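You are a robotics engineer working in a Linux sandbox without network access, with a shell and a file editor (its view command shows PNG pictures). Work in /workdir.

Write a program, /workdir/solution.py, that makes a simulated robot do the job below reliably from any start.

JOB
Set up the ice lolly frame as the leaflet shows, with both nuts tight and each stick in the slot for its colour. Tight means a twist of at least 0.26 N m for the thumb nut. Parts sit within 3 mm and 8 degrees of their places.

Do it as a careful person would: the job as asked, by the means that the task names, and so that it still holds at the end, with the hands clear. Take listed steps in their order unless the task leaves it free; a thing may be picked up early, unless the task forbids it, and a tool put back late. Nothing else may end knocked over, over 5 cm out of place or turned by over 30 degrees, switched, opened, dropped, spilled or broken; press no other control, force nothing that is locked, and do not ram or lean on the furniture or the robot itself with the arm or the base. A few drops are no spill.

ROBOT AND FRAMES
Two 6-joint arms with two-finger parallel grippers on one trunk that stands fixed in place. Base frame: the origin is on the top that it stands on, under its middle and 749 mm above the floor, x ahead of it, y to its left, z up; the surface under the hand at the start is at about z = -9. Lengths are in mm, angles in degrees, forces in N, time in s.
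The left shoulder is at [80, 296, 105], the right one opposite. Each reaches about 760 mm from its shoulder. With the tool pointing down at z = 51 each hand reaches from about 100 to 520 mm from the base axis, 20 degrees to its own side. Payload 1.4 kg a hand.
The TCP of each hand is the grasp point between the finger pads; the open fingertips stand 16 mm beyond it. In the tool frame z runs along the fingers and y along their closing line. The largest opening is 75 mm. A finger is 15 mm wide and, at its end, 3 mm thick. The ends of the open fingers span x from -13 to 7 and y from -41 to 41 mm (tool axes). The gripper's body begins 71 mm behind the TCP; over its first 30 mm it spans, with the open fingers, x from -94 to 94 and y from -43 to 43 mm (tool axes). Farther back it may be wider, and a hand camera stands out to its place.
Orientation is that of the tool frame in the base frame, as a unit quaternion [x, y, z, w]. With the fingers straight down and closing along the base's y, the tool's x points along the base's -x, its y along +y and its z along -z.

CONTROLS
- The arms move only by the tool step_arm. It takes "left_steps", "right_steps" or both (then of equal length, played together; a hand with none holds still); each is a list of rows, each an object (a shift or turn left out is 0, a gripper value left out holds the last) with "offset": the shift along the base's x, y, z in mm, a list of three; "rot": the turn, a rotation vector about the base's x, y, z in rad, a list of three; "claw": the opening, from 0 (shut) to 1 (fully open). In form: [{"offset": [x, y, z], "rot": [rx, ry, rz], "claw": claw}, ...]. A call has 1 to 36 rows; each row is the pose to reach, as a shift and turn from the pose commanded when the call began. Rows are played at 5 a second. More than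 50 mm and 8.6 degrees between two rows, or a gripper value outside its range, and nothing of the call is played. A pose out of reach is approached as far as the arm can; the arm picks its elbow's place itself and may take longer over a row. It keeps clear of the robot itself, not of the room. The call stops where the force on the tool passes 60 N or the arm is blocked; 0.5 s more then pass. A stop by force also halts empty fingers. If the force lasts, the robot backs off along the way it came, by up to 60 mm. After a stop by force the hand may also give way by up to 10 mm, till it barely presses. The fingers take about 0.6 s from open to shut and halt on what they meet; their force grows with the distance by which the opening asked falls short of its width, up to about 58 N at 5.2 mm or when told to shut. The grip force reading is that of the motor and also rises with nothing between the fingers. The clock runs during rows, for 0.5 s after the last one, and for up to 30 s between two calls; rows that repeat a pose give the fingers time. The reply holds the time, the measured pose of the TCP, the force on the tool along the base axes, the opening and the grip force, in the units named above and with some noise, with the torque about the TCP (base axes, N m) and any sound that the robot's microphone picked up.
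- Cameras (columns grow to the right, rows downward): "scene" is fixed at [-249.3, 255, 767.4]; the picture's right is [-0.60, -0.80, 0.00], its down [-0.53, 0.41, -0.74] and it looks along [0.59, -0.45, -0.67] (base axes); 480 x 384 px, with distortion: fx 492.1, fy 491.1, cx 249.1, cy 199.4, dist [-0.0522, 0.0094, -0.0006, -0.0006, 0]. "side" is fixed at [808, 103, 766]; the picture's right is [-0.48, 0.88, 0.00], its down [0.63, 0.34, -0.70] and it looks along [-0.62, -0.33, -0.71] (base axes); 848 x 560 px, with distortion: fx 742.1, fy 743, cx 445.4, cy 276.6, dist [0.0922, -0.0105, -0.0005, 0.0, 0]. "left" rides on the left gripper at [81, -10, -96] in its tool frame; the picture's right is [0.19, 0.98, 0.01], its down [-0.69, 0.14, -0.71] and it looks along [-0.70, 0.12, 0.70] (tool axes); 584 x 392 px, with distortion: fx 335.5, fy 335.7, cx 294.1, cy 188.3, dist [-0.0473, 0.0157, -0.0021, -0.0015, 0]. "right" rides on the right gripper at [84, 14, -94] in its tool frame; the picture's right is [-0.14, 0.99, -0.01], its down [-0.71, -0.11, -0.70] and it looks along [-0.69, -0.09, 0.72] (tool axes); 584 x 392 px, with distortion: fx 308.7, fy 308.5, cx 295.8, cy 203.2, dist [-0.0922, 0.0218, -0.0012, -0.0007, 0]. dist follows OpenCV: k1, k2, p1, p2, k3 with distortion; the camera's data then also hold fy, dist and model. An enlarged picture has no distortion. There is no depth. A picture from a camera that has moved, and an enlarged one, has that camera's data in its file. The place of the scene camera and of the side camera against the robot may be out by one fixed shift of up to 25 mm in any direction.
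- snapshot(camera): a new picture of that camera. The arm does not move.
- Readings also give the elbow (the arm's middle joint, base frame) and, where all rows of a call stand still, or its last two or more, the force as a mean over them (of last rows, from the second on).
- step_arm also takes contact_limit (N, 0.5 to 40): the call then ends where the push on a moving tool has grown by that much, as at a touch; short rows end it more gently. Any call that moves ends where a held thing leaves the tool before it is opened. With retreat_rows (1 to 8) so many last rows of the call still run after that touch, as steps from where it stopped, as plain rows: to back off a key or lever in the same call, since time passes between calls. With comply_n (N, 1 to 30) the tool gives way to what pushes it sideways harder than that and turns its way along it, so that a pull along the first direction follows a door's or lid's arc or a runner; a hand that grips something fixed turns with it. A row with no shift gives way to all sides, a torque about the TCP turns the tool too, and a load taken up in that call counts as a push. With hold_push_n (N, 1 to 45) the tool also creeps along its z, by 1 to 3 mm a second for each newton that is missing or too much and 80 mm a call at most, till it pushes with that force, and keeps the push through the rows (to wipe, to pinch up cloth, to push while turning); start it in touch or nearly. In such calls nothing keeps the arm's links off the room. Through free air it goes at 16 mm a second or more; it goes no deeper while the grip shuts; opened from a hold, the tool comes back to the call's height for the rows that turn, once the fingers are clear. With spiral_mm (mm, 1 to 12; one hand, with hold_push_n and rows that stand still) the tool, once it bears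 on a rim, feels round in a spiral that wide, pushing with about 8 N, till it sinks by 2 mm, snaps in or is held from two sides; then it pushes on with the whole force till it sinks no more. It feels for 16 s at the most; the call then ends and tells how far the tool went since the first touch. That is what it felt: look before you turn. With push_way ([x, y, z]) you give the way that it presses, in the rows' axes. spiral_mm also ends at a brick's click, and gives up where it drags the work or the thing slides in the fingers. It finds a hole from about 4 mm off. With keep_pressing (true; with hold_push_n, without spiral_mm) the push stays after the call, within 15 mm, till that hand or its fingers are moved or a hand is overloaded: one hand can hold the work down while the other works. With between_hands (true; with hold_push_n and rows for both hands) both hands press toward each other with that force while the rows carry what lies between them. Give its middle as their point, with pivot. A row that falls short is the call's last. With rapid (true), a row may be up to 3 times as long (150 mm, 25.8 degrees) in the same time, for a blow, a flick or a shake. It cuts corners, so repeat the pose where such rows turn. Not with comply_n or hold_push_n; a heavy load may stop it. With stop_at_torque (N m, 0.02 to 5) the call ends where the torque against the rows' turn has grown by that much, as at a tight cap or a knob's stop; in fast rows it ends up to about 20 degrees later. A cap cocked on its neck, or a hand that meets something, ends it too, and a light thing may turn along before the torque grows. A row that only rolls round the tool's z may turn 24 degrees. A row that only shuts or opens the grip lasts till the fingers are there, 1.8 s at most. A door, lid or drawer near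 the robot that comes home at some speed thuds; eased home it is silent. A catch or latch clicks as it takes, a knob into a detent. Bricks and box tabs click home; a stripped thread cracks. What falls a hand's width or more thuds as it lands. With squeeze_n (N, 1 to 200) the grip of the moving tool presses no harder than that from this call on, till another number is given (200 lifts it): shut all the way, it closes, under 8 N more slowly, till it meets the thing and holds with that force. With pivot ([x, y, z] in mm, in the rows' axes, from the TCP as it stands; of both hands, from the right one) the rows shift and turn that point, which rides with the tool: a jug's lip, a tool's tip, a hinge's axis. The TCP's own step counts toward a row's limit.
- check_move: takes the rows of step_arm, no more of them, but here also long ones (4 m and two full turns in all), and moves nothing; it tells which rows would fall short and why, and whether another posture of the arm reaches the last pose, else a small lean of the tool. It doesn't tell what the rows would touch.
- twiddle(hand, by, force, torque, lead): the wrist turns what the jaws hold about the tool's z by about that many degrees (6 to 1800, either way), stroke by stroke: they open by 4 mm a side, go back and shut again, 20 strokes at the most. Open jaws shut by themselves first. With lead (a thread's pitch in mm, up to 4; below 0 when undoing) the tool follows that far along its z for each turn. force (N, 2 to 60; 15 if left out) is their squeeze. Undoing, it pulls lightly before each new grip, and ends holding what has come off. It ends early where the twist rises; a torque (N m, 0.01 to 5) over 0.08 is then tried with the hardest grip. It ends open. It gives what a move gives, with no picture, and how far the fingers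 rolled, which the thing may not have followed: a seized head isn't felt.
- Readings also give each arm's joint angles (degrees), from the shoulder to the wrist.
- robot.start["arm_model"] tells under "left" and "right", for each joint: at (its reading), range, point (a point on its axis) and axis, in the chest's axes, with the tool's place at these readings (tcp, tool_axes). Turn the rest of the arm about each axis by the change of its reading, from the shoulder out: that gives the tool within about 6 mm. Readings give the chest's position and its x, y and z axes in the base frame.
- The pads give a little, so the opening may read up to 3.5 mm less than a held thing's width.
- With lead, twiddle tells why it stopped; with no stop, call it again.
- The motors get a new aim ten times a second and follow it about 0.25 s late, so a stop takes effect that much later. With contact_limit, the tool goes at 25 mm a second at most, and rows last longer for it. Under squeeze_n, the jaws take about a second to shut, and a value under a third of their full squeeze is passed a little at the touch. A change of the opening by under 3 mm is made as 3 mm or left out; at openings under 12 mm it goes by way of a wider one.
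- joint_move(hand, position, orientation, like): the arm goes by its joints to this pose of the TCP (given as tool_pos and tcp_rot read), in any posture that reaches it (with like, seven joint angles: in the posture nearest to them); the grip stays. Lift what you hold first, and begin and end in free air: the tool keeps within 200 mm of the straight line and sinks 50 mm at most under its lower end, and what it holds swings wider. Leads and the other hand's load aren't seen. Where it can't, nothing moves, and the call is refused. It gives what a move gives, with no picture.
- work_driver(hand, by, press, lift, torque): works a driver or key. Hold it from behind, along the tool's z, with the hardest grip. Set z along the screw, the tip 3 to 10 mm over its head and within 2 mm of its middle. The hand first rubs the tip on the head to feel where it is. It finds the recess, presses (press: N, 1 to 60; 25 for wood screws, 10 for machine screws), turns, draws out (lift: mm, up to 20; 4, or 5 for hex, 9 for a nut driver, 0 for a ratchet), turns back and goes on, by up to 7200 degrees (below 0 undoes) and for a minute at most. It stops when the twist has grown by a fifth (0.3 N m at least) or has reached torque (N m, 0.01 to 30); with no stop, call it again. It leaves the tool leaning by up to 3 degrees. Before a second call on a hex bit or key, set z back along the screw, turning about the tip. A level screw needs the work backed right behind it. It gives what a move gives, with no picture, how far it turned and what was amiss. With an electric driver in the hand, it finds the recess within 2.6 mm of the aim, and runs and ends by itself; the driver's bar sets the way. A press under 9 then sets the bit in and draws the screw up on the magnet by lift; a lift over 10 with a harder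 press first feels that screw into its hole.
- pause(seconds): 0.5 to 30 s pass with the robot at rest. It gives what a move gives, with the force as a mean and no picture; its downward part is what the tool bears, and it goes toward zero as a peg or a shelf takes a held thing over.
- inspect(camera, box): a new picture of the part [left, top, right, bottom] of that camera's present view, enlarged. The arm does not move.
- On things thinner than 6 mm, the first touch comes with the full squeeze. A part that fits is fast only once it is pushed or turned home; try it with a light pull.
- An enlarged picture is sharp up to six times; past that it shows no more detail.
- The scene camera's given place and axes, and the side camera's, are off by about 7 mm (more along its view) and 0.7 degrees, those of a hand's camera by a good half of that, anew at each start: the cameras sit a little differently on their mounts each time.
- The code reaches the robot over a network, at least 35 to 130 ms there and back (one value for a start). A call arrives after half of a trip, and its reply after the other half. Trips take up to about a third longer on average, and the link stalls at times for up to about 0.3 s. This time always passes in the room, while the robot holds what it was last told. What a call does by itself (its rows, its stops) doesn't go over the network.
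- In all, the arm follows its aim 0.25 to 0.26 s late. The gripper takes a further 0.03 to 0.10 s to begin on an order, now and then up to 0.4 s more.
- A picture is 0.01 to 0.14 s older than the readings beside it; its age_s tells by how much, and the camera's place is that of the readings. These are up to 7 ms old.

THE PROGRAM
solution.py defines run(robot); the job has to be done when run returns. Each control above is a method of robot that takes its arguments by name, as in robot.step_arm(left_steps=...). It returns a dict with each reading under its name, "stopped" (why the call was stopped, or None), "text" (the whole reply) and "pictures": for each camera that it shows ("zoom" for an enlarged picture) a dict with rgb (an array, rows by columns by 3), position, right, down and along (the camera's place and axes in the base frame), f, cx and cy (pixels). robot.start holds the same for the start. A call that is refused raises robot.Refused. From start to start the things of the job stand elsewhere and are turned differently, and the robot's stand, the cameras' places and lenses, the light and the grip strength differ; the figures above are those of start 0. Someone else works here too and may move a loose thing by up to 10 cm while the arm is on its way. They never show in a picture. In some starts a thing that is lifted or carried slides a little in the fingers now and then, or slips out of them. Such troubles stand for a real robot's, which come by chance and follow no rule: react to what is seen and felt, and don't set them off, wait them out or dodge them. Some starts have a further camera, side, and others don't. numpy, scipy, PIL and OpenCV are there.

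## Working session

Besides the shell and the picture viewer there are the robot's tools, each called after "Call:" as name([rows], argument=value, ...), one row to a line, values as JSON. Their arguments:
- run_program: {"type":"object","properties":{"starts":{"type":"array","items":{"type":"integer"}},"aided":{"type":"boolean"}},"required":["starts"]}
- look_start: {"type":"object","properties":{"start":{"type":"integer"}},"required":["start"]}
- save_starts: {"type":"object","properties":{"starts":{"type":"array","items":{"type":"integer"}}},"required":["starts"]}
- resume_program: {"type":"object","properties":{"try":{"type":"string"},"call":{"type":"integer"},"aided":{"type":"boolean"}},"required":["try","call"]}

Start 0 reads:
t: 0.0
left_tool_pos: [389.0, 219.5, 131.5]
left_tcp_rot: [0.002, 1.0, -0.002, 0.002]
left_ft_force: [-1.2, -0.4, 0.1]
left_ft_torque: [-0.03, 0.01, -0.04]
left_gripper_width: 75.0
left_grasp_force: 0.1
left_joint angles: [12.2, 24.6, 0.0, 73.1, 82.1, 89.9, 12.0]
left_elbow: [186.8, 273.1, 345.0]
right_tool_pos: [158.7, -539.3, 130.9]
right_tcp_rot: [0.001, 1.0, -0.004, -0.002]
right_ft_force: [-0.3, -0.1, 0.3]
right_ft_torque: [-0.03, -0.01, 0.0]
right_gripper_width: 75.0
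right_grasp_force: 0.1
right_joint angles: [-59.0, 1.2, 0.0, 102.1, 76.5, 90.4, -58.9]
right_elbow: [73.0, -322.1, 369.0]
chest position: [-0.0, 0.1, 105.0]
chest axes: [[1.0, 0.0, 0.0], [0.0, 1.0, 0.0], [0.0, 0.0, 1.0]]
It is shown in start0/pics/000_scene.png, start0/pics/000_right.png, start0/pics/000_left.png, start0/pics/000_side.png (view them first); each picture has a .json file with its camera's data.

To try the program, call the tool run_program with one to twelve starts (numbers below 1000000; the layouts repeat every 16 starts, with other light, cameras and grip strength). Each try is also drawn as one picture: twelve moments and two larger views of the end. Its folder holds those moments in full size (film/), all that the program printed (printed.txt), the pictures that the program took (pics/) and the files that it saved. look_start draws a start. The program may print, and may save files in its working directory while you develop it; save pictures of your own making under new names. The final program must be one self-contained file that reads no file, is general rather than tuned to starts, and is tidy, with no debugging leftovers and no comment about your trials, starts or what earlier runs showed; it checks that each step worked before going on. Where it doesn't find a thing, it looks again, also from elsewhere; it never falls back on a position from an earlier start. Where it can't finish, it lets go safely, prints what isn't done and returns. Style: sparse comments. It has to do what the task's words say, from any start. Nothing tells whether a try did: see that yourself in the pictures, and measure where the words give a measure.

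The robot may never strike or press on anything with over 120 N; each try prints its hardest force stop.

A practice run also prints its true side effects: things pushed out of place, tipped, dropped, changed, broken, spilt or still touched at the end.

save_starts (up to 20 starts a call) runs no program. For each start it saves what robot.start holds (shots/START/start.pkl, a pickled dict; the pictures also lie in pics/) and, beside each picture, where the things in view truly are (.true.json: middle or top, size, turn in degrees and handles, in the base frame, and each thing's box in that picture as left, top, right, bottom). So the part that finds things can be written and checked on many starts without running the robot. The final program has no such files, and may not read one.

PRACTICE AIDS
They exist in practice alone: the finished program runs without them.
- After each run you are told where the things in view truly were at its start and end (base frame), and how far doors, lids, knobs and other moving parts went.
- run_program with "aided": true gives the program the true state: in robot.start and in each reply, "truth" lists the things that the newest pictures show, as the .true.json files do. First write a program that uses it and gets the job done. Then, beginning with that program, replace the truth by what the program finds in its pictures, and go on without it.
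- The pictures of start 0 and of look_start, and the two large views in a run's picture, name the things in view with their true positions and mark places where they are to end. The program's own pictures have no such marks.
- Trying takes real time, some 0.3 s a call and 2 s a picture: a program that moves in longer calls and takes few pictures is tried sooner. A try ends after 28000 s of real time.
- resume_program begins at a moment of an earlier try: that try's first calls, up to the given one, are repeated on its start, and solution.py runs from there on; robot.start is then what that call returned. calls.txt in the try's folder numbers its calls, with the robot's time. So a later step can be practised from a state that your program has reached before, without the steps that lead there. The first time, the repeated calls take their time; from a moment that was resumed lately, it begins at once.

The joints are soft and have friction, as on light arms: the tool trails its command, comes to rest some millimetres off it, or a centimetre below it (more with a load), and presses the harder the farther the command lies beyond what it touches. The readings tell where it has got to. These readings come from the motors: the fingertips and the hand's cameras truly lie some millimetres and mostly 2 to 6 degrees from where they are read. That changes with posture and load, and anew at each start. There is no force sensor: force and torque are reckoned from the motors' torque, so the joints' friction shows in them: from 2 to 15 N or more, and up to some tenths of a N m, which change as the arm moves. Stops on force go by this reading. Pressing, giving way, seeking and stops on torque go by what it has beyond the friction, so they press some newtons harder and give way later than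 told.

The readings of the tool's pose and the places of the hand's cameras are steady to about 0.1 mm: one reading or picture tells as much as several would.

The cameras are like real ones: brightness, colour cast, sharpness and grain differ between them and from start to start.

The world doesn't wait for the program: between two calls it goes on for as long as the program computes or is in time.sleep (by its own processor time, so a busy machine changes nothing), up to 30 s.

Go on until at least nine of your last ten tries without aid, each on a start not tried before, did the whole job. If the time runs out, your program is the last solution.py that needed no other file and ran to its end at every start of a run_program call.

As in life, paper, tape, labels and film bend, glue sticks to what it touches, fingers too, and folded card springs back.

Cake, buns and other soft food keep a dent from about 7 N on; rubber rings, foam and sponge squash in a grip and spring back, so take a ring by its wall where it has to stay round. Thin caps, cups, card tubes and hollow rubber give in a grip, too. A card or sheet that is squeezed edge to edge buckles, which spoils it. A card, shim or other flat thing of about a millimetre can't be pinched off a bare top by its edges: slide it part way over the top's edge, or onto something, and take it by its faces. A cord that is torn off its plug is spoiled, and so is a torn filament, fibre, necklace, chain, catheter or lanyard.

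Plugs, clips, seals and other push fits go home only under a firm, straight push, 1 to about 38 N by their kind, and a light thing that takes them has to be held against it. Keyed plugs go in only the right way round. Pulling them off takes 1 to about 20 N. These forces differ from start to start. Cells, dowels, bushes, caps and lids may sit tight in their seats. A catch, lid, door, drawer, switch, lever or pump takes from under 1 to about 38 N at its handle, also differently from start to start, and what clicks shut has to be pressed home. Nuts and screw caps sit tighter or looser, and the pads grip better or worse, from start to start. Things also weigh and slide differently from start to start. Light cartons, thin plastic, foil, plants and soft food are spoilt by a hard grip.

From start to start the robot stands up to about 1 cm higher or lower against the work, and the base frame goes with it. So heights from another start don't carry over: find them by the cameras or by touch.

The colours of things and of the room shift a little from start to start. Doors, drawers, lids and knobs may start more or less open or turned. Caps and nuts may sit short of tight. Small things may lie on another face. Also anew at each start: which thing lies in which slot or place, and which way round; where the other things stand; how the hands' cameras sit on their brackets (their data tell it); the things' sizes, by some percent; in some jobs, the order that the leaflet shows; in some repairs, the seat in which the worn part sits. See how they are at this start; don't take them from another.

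```bash
cd /workdir; ls -laR . | head -50; for f in start0/pics/*.json; do echo $f; cat $f; echo; done; nproc; free -g
```

```text
.:
total 16
drwxr-xr-x  4 agent agent 4096 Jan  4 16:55 .
drwxr-xr-x 22 root  root  4096 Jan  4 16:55 ..
drwxr-xr-x  2 agent agent 4096 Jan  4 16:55 pics
drwxr-xr-x  3 agent agent 4096 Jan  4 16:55 start0

./pics:
total 8
drwxr-xr-x 2 agent agent 4096 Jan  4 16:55 .
drwxr-xr-x 4 agent agent 4096 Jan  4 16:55 ..

./start0:
total 12
drwxr-xr-x 3 agent agent 4096 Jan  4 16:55 .
drwxr-xr-x 4 agent agent 4096 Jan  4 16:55 ..
drwxr-xr-x 2 agent agent 4096 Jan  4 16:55 pics

./start0/pics:
total 1468
drwxr-xr-x 2 agent agent   4096 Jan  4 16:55 .
drwxr-xr-x 3 agent agent   4096 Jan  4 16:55 ..
-rw-r--r-- 1 agent agent    273 Jan  1  1970 000_left.json
-rw-r--r-- 1 agent agent 251258 Jan  1  1970 000_left.png
-rw-r--r-- 1 agent agent    276 Jan  1  1970 000_right.json
-rw-r--r-- 1 agent agent 249039 Jan  1  1970 000_right.png
-rw-r--r-- 1 agent agent    277 Jan  1  1970 000_scene.json
-rw-r--r-- 1 agent agent 335652 Jan  1  1970 000_scene.png
-rw-r--r-- 1 agent agent    271 Jan  1  1970 000_side.json
-rw-r--r-- 1 agent agent 636953 Jan  1  1970 000_side.png
start0/pics/000_left.json
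{"position": [309.0, 210.5, 226.5], "right": [-0.1859, 0.9825, -0.0175], "down": [0.6888, 0.143, 0.7107], "along": [0.7007, 0.12, -0.7032], "f": 335.5, "cx": 294.1, "cy": 188.3, "fy": 335.7, "dist": [-0.0473, 0.0157, -0.0021, -0.0015, 0], "model": "radial", "age_s": 0.014}
start0/pics/000_right.json
{"position": [74.2, -525.7, 224.9], "right": [0.1405, 0.9901, 0.0012], "down": [0.7127, -0.1019, 0.6941], "along": [0.6873, -0.0966, -0.7199], "f": 308.7, "cx": 295.8, "cy": 203.2, "fy": 308.5, "dist": [-0.0922, 0.0218, -0.0012, -0.0007, 0], "model": "radial", "age_s": 0.026}
start0/pics/000_scene.json
{"position": [-249.3, 255.0, 767.4], "right": [-0.6044, -0.7967, 0.0], "down": [-0.5349, 0.4058, -0.7411], "along": [0.5904, -0.4479, -0.6714], "f": 492.1, "cx": 249.1, "cy": 199.4, "fy": 491.1, "dist": [-0.0522, 0.0094, -0.0006, -0.0006, 0], "model": "radial", "age_s": 0.072}
start0/pics/000_side.json
{"position": [808.0, 103.0, 766.0], "right": [-0.4761, 0.8794, 0.0], "down": [0.6274, 0.3397, -0.7007], "along": [-0.6162, -0.3336, -0.7134], "f": 742.1, "cx": 445.4, "cy": 276.6, "fy": 743.0, "dist": [0.0922, -0.0105, -0.0005, 0.0, 0], "model": "radial", "age_s": 0.092}
2
               total        used        free      shared  buff/cache   available
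Mem:               3           0           3           0           0           3
Swap:              0           0           0
```

View /workdir/start0/pics/000_scene.png

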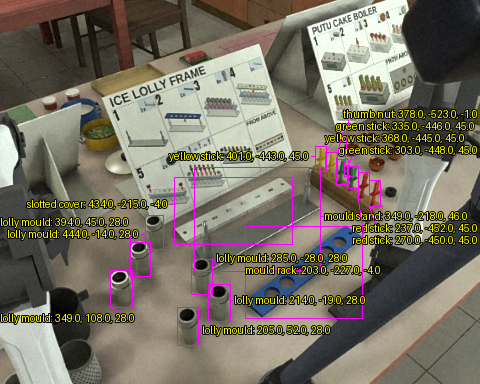

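View /workdir/start0/pics/000_side.png

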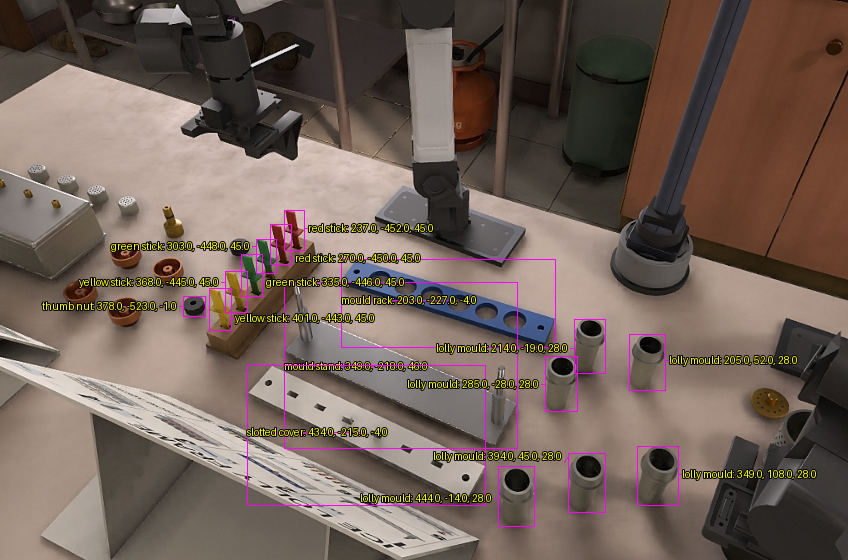

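View /workdir/start0/pics/000_left.png

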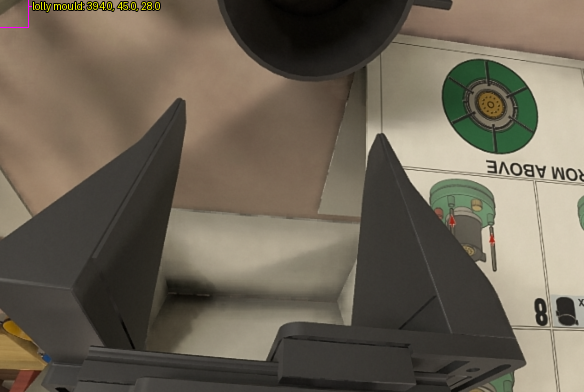

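View /workdir/start0/pics/000_right.png

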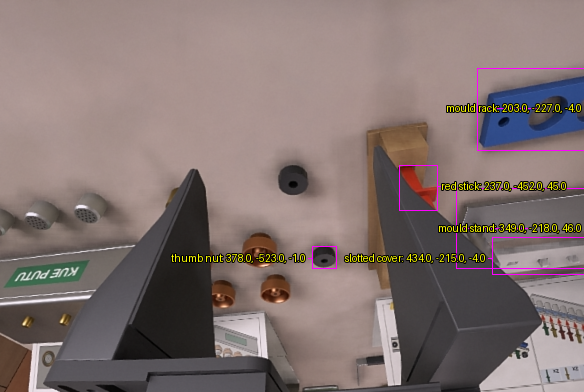

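Call:
save_starts(starts=[0,1,2,3,4,5,6,7,8,9,10,11,12,13,14,15])

```text
shots/0: start.pkl, pics/000_scene.true.json, pics/000_right.true.json, pics/000_left.true.json, pics/000_side.true.json
shots/1: start.pkl, pics/000_scene.true.json, pics/000_right.true.json, pics/000_left.true.json, pics/000_side.true.json
shots/2: start.pkl, pics/000_scene.true.json, pics/000_right.true.json, pics/000_left.true.json, pics/000_side.true.json
shots/3: start.pkl, pics/000_scene.true.json, pics/000_right.true.json, pics/000_left.true.json, pics/000_side.true.json
shots/4: start.pkl, pics/000_scene.true.json, pics/000_right.true.json, pics/000_left.true.json, pics/000_side.true.json
shots/5: start.pkl, pics/000_scene.true.json, pics/000_right.true.json, pics/000_left.true.json, pics/000_side.true.json
shots/6: start.pkl, pics/000_scene.true.json, pics/000_right.true.json, pics/000_left.true.json, pics/000_side.true.json
shots/7: start.pkl, pics/000_scene.true.json, pics/000_right.true.json, pics/000_left.true.json, pics/000_side.true.json
shots/8: start.pkl, pics/000_scene.true.json, pics/000_right.true.json, pics/000_left.true.json, pics/000_side.true.json
shots/9: start.pkl, pics/000_scene.true.json, pics/000_right.true.json, pics/000_left.true.json, pics/000_side.true.json
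shots/10: start.pkl, pics/000_scene.true.json, pics/000_right.true.json, pics/000_left.true.json, pics/000_side.true.json
shots/11: start.pkl, pics/000_scene.true.json, pics/000_right.true.json, pics/000_left.true.json, pics/000_side.true.json
shots/12: start.pkl, pics/000_scene.true.json, pics/000_right.true.json, pics/000_left.true.json, pics/000_side.true.json
shots/13: start.pkl, pics/000_scene.true.json, pics/000_right.true.json, pics/000_left.true.json, pics/000_side.true.json
shots/14: start.pkl, pics/000_scene.true.json, pics/000_right.true.json, pics/000_left.true.json, pics/000_side.true.json
shots/15: start.pkl, pics/000_scene.true.json, pics/000_right.true.json, pics/000_left.true.json, pics/000_side.true.json
```

```bash
cd /workdir; ls -R shots/0; cat shots/0/pics/000_side.true.json; echo; python3 -c "
import pickle
s=pickle.load(open('shots/0/start.pkl','rb'))
for k,v in s.items():
    if k=='pictures':
        for c,p in v.items(): print(c,{a:(b if a!='rgb' else b.shape) for a,b in p.items()})
    else: print(k,repr(v))
"; python3 -V; python3 -c "import cv2,scipy,numpy;print(cv2.__version__,scipy.__version__,numpy.__version__)"; pip list 2>/dev/null; which gcc g++
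```

```text
shots/0:
pics
start.pkl

shots/0/pics:
000_left.json
000_left.png
000_left.true.json
000_right.json
000_right.png
000_right.true.json
000_scene.json
000_scene.png
000_scene.true.json
000_side.json
000_side.png
000_side.true.json
{"time_s": 0.0, "things": [{"name": "mould stand", "centre": [349.0, -218.0, 46.0], "size": [302.0, 66.0, 111.0], "yaw": -89.0, "tilt": 0, "foot_top_z": [-9.0, 102.0], "box": [284, 282, 517, 448]}, {"name": "mould rack", "centre": [203.0, -227.0, -4.0], "size": [302.0, 46.0, 10.0], "yaw": -84.0, "tilt": 0, "foot_top_z": [-9.0, 1.0], "box": [341, 259, 555, 347]}, {"name": "slotted cover", "centre": [434.0, -215.0, -4.0], "size": [302.0, 46.0, 10.0], "yaw": -90.0, "tilt": 0, "foot_top_z": [-9.0, 1.0], "box": [247, 365, 485, 505]}, {"name": "lolly mould", "centre": [214.0, -19.0, 28.0], "size": [37.0, 36.0, 75.0], "yaw": -81.0, "tilt": 0, "foot_top_z": [-9.0, 66.0], "box": [574, 319, 605, 373]}, {"name": "green stick", "centre": [303.0, -448.0, 45.0], "size": [25.0, 14.0, 97.0], "yaw": -87.0, "tilt": 0, "foot_top_z": [-3.0, 94.0], "box": [256, 239, 276, 273]}, {"name": "lolly mould", "centre": [349.0, 108.0, 28.0], "size": [37.0, 36.0, 75.0], "yaw": -114.0, "tilt": 0, "foot_top_z": [-9.0, 66.0], "box": [637, 446, 678, 505]}, {"name": "yellow stick", "centre": [368.0, -445.0, 45.0], "size": [25.0, 14.0, 97.0], "yaw": -87.0, "tilt": 0, "foot_top_z": [-3.0, 94.0], "box": [225, 271, 247, 312]}, {"name": "lolly mould", "centre": [285.0, -28.0, 28.0], "size": [37.0, 36.0, 75.0], "yaw": -116.0, "tilt": 0, "foot_top_z": [-9.0, 66.0], "box": [545, 356, 577, 411]}, {"name": "red stick", "centre": [237.0, -452.0, 45.0], "size": [25.0, 14.0, 97.0], "yaw": -87.0, "tilt": 0, "foot_top_z": [-3.0, 94.0], "box": [284, 210, 304, 250]}, {"name": "lolly mould",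 "centre": [205.0, 52.0, 28.0], "size": [37.0, 36.0, 75.0], "yaw": -73.0, "tilt": 0, "foot_top_z": [-9.0, 66.0], "box": [629, 334, 665, 390]}, {"name": "red stick", "centre": [270.0, -450.0, 45.0], "size": [25.0, 14.0, 97.0], "yaw": -87.0, "tilt": 0, "foot_top_z": [-3.0, 94.0], "box": [270, 224, 291, 264]}, {"name": "lolly mould", "centre": [444.0, -14.0, 28.0], "size": [37.0, 36.0, 75.0], "yaw": -90.0, "tilt": 0, "foot_top_z": [-9.0, 66.0], "box": [498, 466, 534, 526]}, {"name": "yellow stick", "centre": [401.0, -443.0, 45.0], "size": [25.0, 14.0, 97.0], "yaw": -87.0, "tilt": 0, "foot_top_z": [-3.0, 94.0], "box": [209, 288, 231, 330]}, {"name": "lolly mould", "centre": [394.0, 45.0, 28.0], "size": [37.0, 36.0, 75.0], "yaw": -108.0, "tilt": 0, "foot_top_z": [-9.0, 66.0], "box": [568, 453, 605, 512]}, {"name": "green stick", "centre": [335.0, -446.0, 45.0], "size": [25.0, 14.0, 97.0], "yaw": -87.0, "tilt": 0, "foot_top_z": [-3.0, 94.0], "box": [241, 254, 262, 296]}, {"name": "thumb nut", "centre": [378.0, -523.0, -1.0], "size": [26.0, 26.0, 15.0], "yaw": -75.0, "tilt": 0, "foot_top_z": [-9.0, 7.0], "box": [183, 296, 205, 316]}]}
stopped None
text 't: 0.0\nleft_tool_pos: [389.0, 219.5, 131.5]\nleft_tcp_rot: [0.002, 1.0, -0.002, 0.002]\nleft_ft_force: [-1.2, -0.4, 0.1]\nleft_ft_torque: [-0.03, 0.01, -0.04]\nleft_gripper_width: 75.0\nleft_grasp_force: 0.1\nleft_joint angles: [12.2, 24.6, 0.0, 73.1, 82.1, 89.9, 12.0]\nleft_elbow: [186.8, 273.1, 345.0]\nright_tool_pos: [158.7, -539.3, 130.9]\nright_tcp_rot: [0.001, 1.0, -0.004, -0.002]\nright_ft_force: [-0.3, -0.1, 0.3]\nright_ft_torque: [-0.03, -0.01, 0.0]\nright_gripper_width: 75.0\nright_grasp_force: 0.1\nright_joint angles: [-59.0, 1.2, 0.0, 102.1, 76.5, 90.4, -58.9]\nright_elbow: [73.0, -322.1, 369.0]\nchest position: [-0.0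, 0.1, 105.0]\nchest axes: [[1.0, 0.0, 0.0], [0.0, 1.0, 0.0], [0.0, 0.0, 1.0]]'
t 0.0
left_tool_pos [389.0, 219.5, 131.5]
left_tcp_rot [0.002, 1.0, -0.002, 0.002]
left_ft_force [-1.2, -0.4, 0.1]
left_ft_torque [-0.03, 0.01, -0.04]
left_gripper_width 75.0
left_grasp_force 0.1
left_joint angles [12.2, 24.6, 0.0, 73.1, 82.1, 89.9, 12.0]
left_elbow [186.8, 273.1, 345.0]
right_tool_pos [158.7, -539.3, 130.9]
right_tcp_rot [0.001, 1.0, -0.004, -0.002]
right_ft_force [-0.3, -0.1, 0.3]
right_ft_torque [-0.03, -0.01, 0.0]
right_gripper_width 75.0
right_grasp_force 0.1
right_joint angles [-59.0, 1.2, 0.0, 102.1, 76.5, 90.4, -58.9]
right_elbow [73.0, -322.1, 369.0]
chest position [-0.0, 0.1, 105.0]
chest axes [[1.0, 0.0, 0.0], [0.0, 1.0, 0.0], [0.0, 0.0, 1.0]]
scene {'position': array([-249.3,  255. ,  767.4]), 'right': array([-0.6044, -0.7967,  0.    ]), 'down': array([-0.5349,  0.4058, -0.7411]), 'along': array([ 0.5904, -0.4479, -0.6714]), 'f': 492.1, 'cx': 249.1, 'cy': 199.4, 'fy': 491.1, 'dist': array([-0.0522,  0.0094, -0.0006, -0.0006,  0.    ]), 'model': 'radial', 'age_s': 0.072, 'rgb': (384, 480, 3)}
right {'position': array([  74.2, -525.7,  224.9]), 'right': array([0.1405, 0.9901, 0.0012]), 'down': array([ 0.7127, -0.1019,  0.6941]), 'along': array([ 0.6873, -0.0966, -0.7199]), 'f': 308.7, 'cx': 295.8, 'cy': 203.2, 'fy': 308.5, 'dist': array([-0.0922,  0.0218, -0.0012, -0.0007,  0.    ]), 'model': 'radial', 'age_s': 0.026, 'rgb': (392, 584, 3)}
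left {'position': array([309. , 210.5, 226.5]), 'right': array([-0.1859,  0.9825, -0.0175]), 'down': array([0.6888, 0.143 , 0.7107]), 'along': array([ 0.7007,  0.12  , -0.7032]), 'f': 335.5, 'cx': 294.1, 'cy': 188.3, 'fy': 335.7, 'dist': array([-0.0473,  0.0157, -0.0021, -0.0015,  0.    ]), 'model': 'radial', 'age_s': 0.014, 'rgb': (392, 584, 3)}
side {'position': array([808., 103., 766.]), 'right': array([-0.4761,  0.8794,  0.    ]), 'down': array([ 0.6274,  0.3397, -0.7007]), 'along': array([-0.6162, -0.3336, -0.7134]), 'f': 742.1, 'cx': 445.4, 'cy': 276.6, 'fy': 743.0, 'dist': array([ 0.0922, -0.0105, -0.0005,  0.    ,  0.    ]), 'model': 'radial', 'age_s': 0.092, 'rgb': (560, 848, 3)}
arm_model {'left': {'at': [12.16, 24.6, 0.0, 73.06, 82.13, 89.88, 12.0], 'range': [[-148.0, 173.0], [-88.0, 118.0], [0.0, 0.0], [2.0, 175.0], [-88.0, 88.0], [2.0, 178.0], [-118.0, 118.0]], 'point': [[60.0, 300.0, -40.9], [79.5, 295.8, 0.0], [79.5, 295.8, 0.0], [187.0, 272.6, 240.1], [432.2, 219.8, 266.9], [471.1, 211.5, 193.0], [432.6, 219.7, 157.6]], 'axis': [[0.0, 0.0, -1.0], [0.2106, 0.9776, 0.0], [0.0, 0.0, 0.0], [0.2106, 0.9776, 0.0], [0.2106, 0.9776, 0.0], [0.9776, -0.2106, 0.0035], [-0.003, 0.0027, 1.0]], 'slides': [False, False, False, False, False, False, False], 'tcp': [389.0, 219.4, 26.4], 'tool_axes': [[-1.0, 0.0028, -0.003], [0.0028, 1.0, -0.0027], [0.003, -0.0027, -1.0]]}, 'right': {'at': [-58.96, 1.22, 0.0, 102.07, 76.48, 90.37, -58.87], 'range': [[-148.0, 173.0], [-88.0, 118.0], [0.0, 0.0], [2.0, 175.0], [-88.0, 88.0], [2.0, 178.0], [-118.0, 118.0]], 'point': [[60.0, -300.0, -40.9], [70.3, -317.1, 0.0], [70.3, -317.1, 0.0], [73.2, -321.9, 264.0], [203.3, -538.1, 266.1], [223.8, -572.2, 192.2], [203.3, -538.6, 156.8]], 'axis': [[0.0, 0.0, 1.0], [0.8569, 0.5156, 0.0], [0.0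, 0.0, 0.0], [0.8569, 0.5156, 0.0], [0.8569, 0.5156, 0.0], [-0.5156, 0.8568, -0.0041], [-0.0035, -0.0069, -1.0]], 'slides': [False, False, False, False, False, False, False], 'tcp': [158.8, -539.4, 25.9], 'tool_axes': [[-1.0, 0.0018, 0.0035], [0.0017, 1.0, -0.0069], [-0.0035, -0.0069, -1.0]]}}
Python 3.13.15
4.12.0 1.16.1 2.3.5which: no gcc in (/usr/local/sbin:/usr/local/bin:/usr/sbin:/usr/bin:/sbin:/bin)
which: no g++ in (/usr/local/sbin:/usr/local/bin:/usr/sbin:/usr/bin:/sbin:/bin)
```

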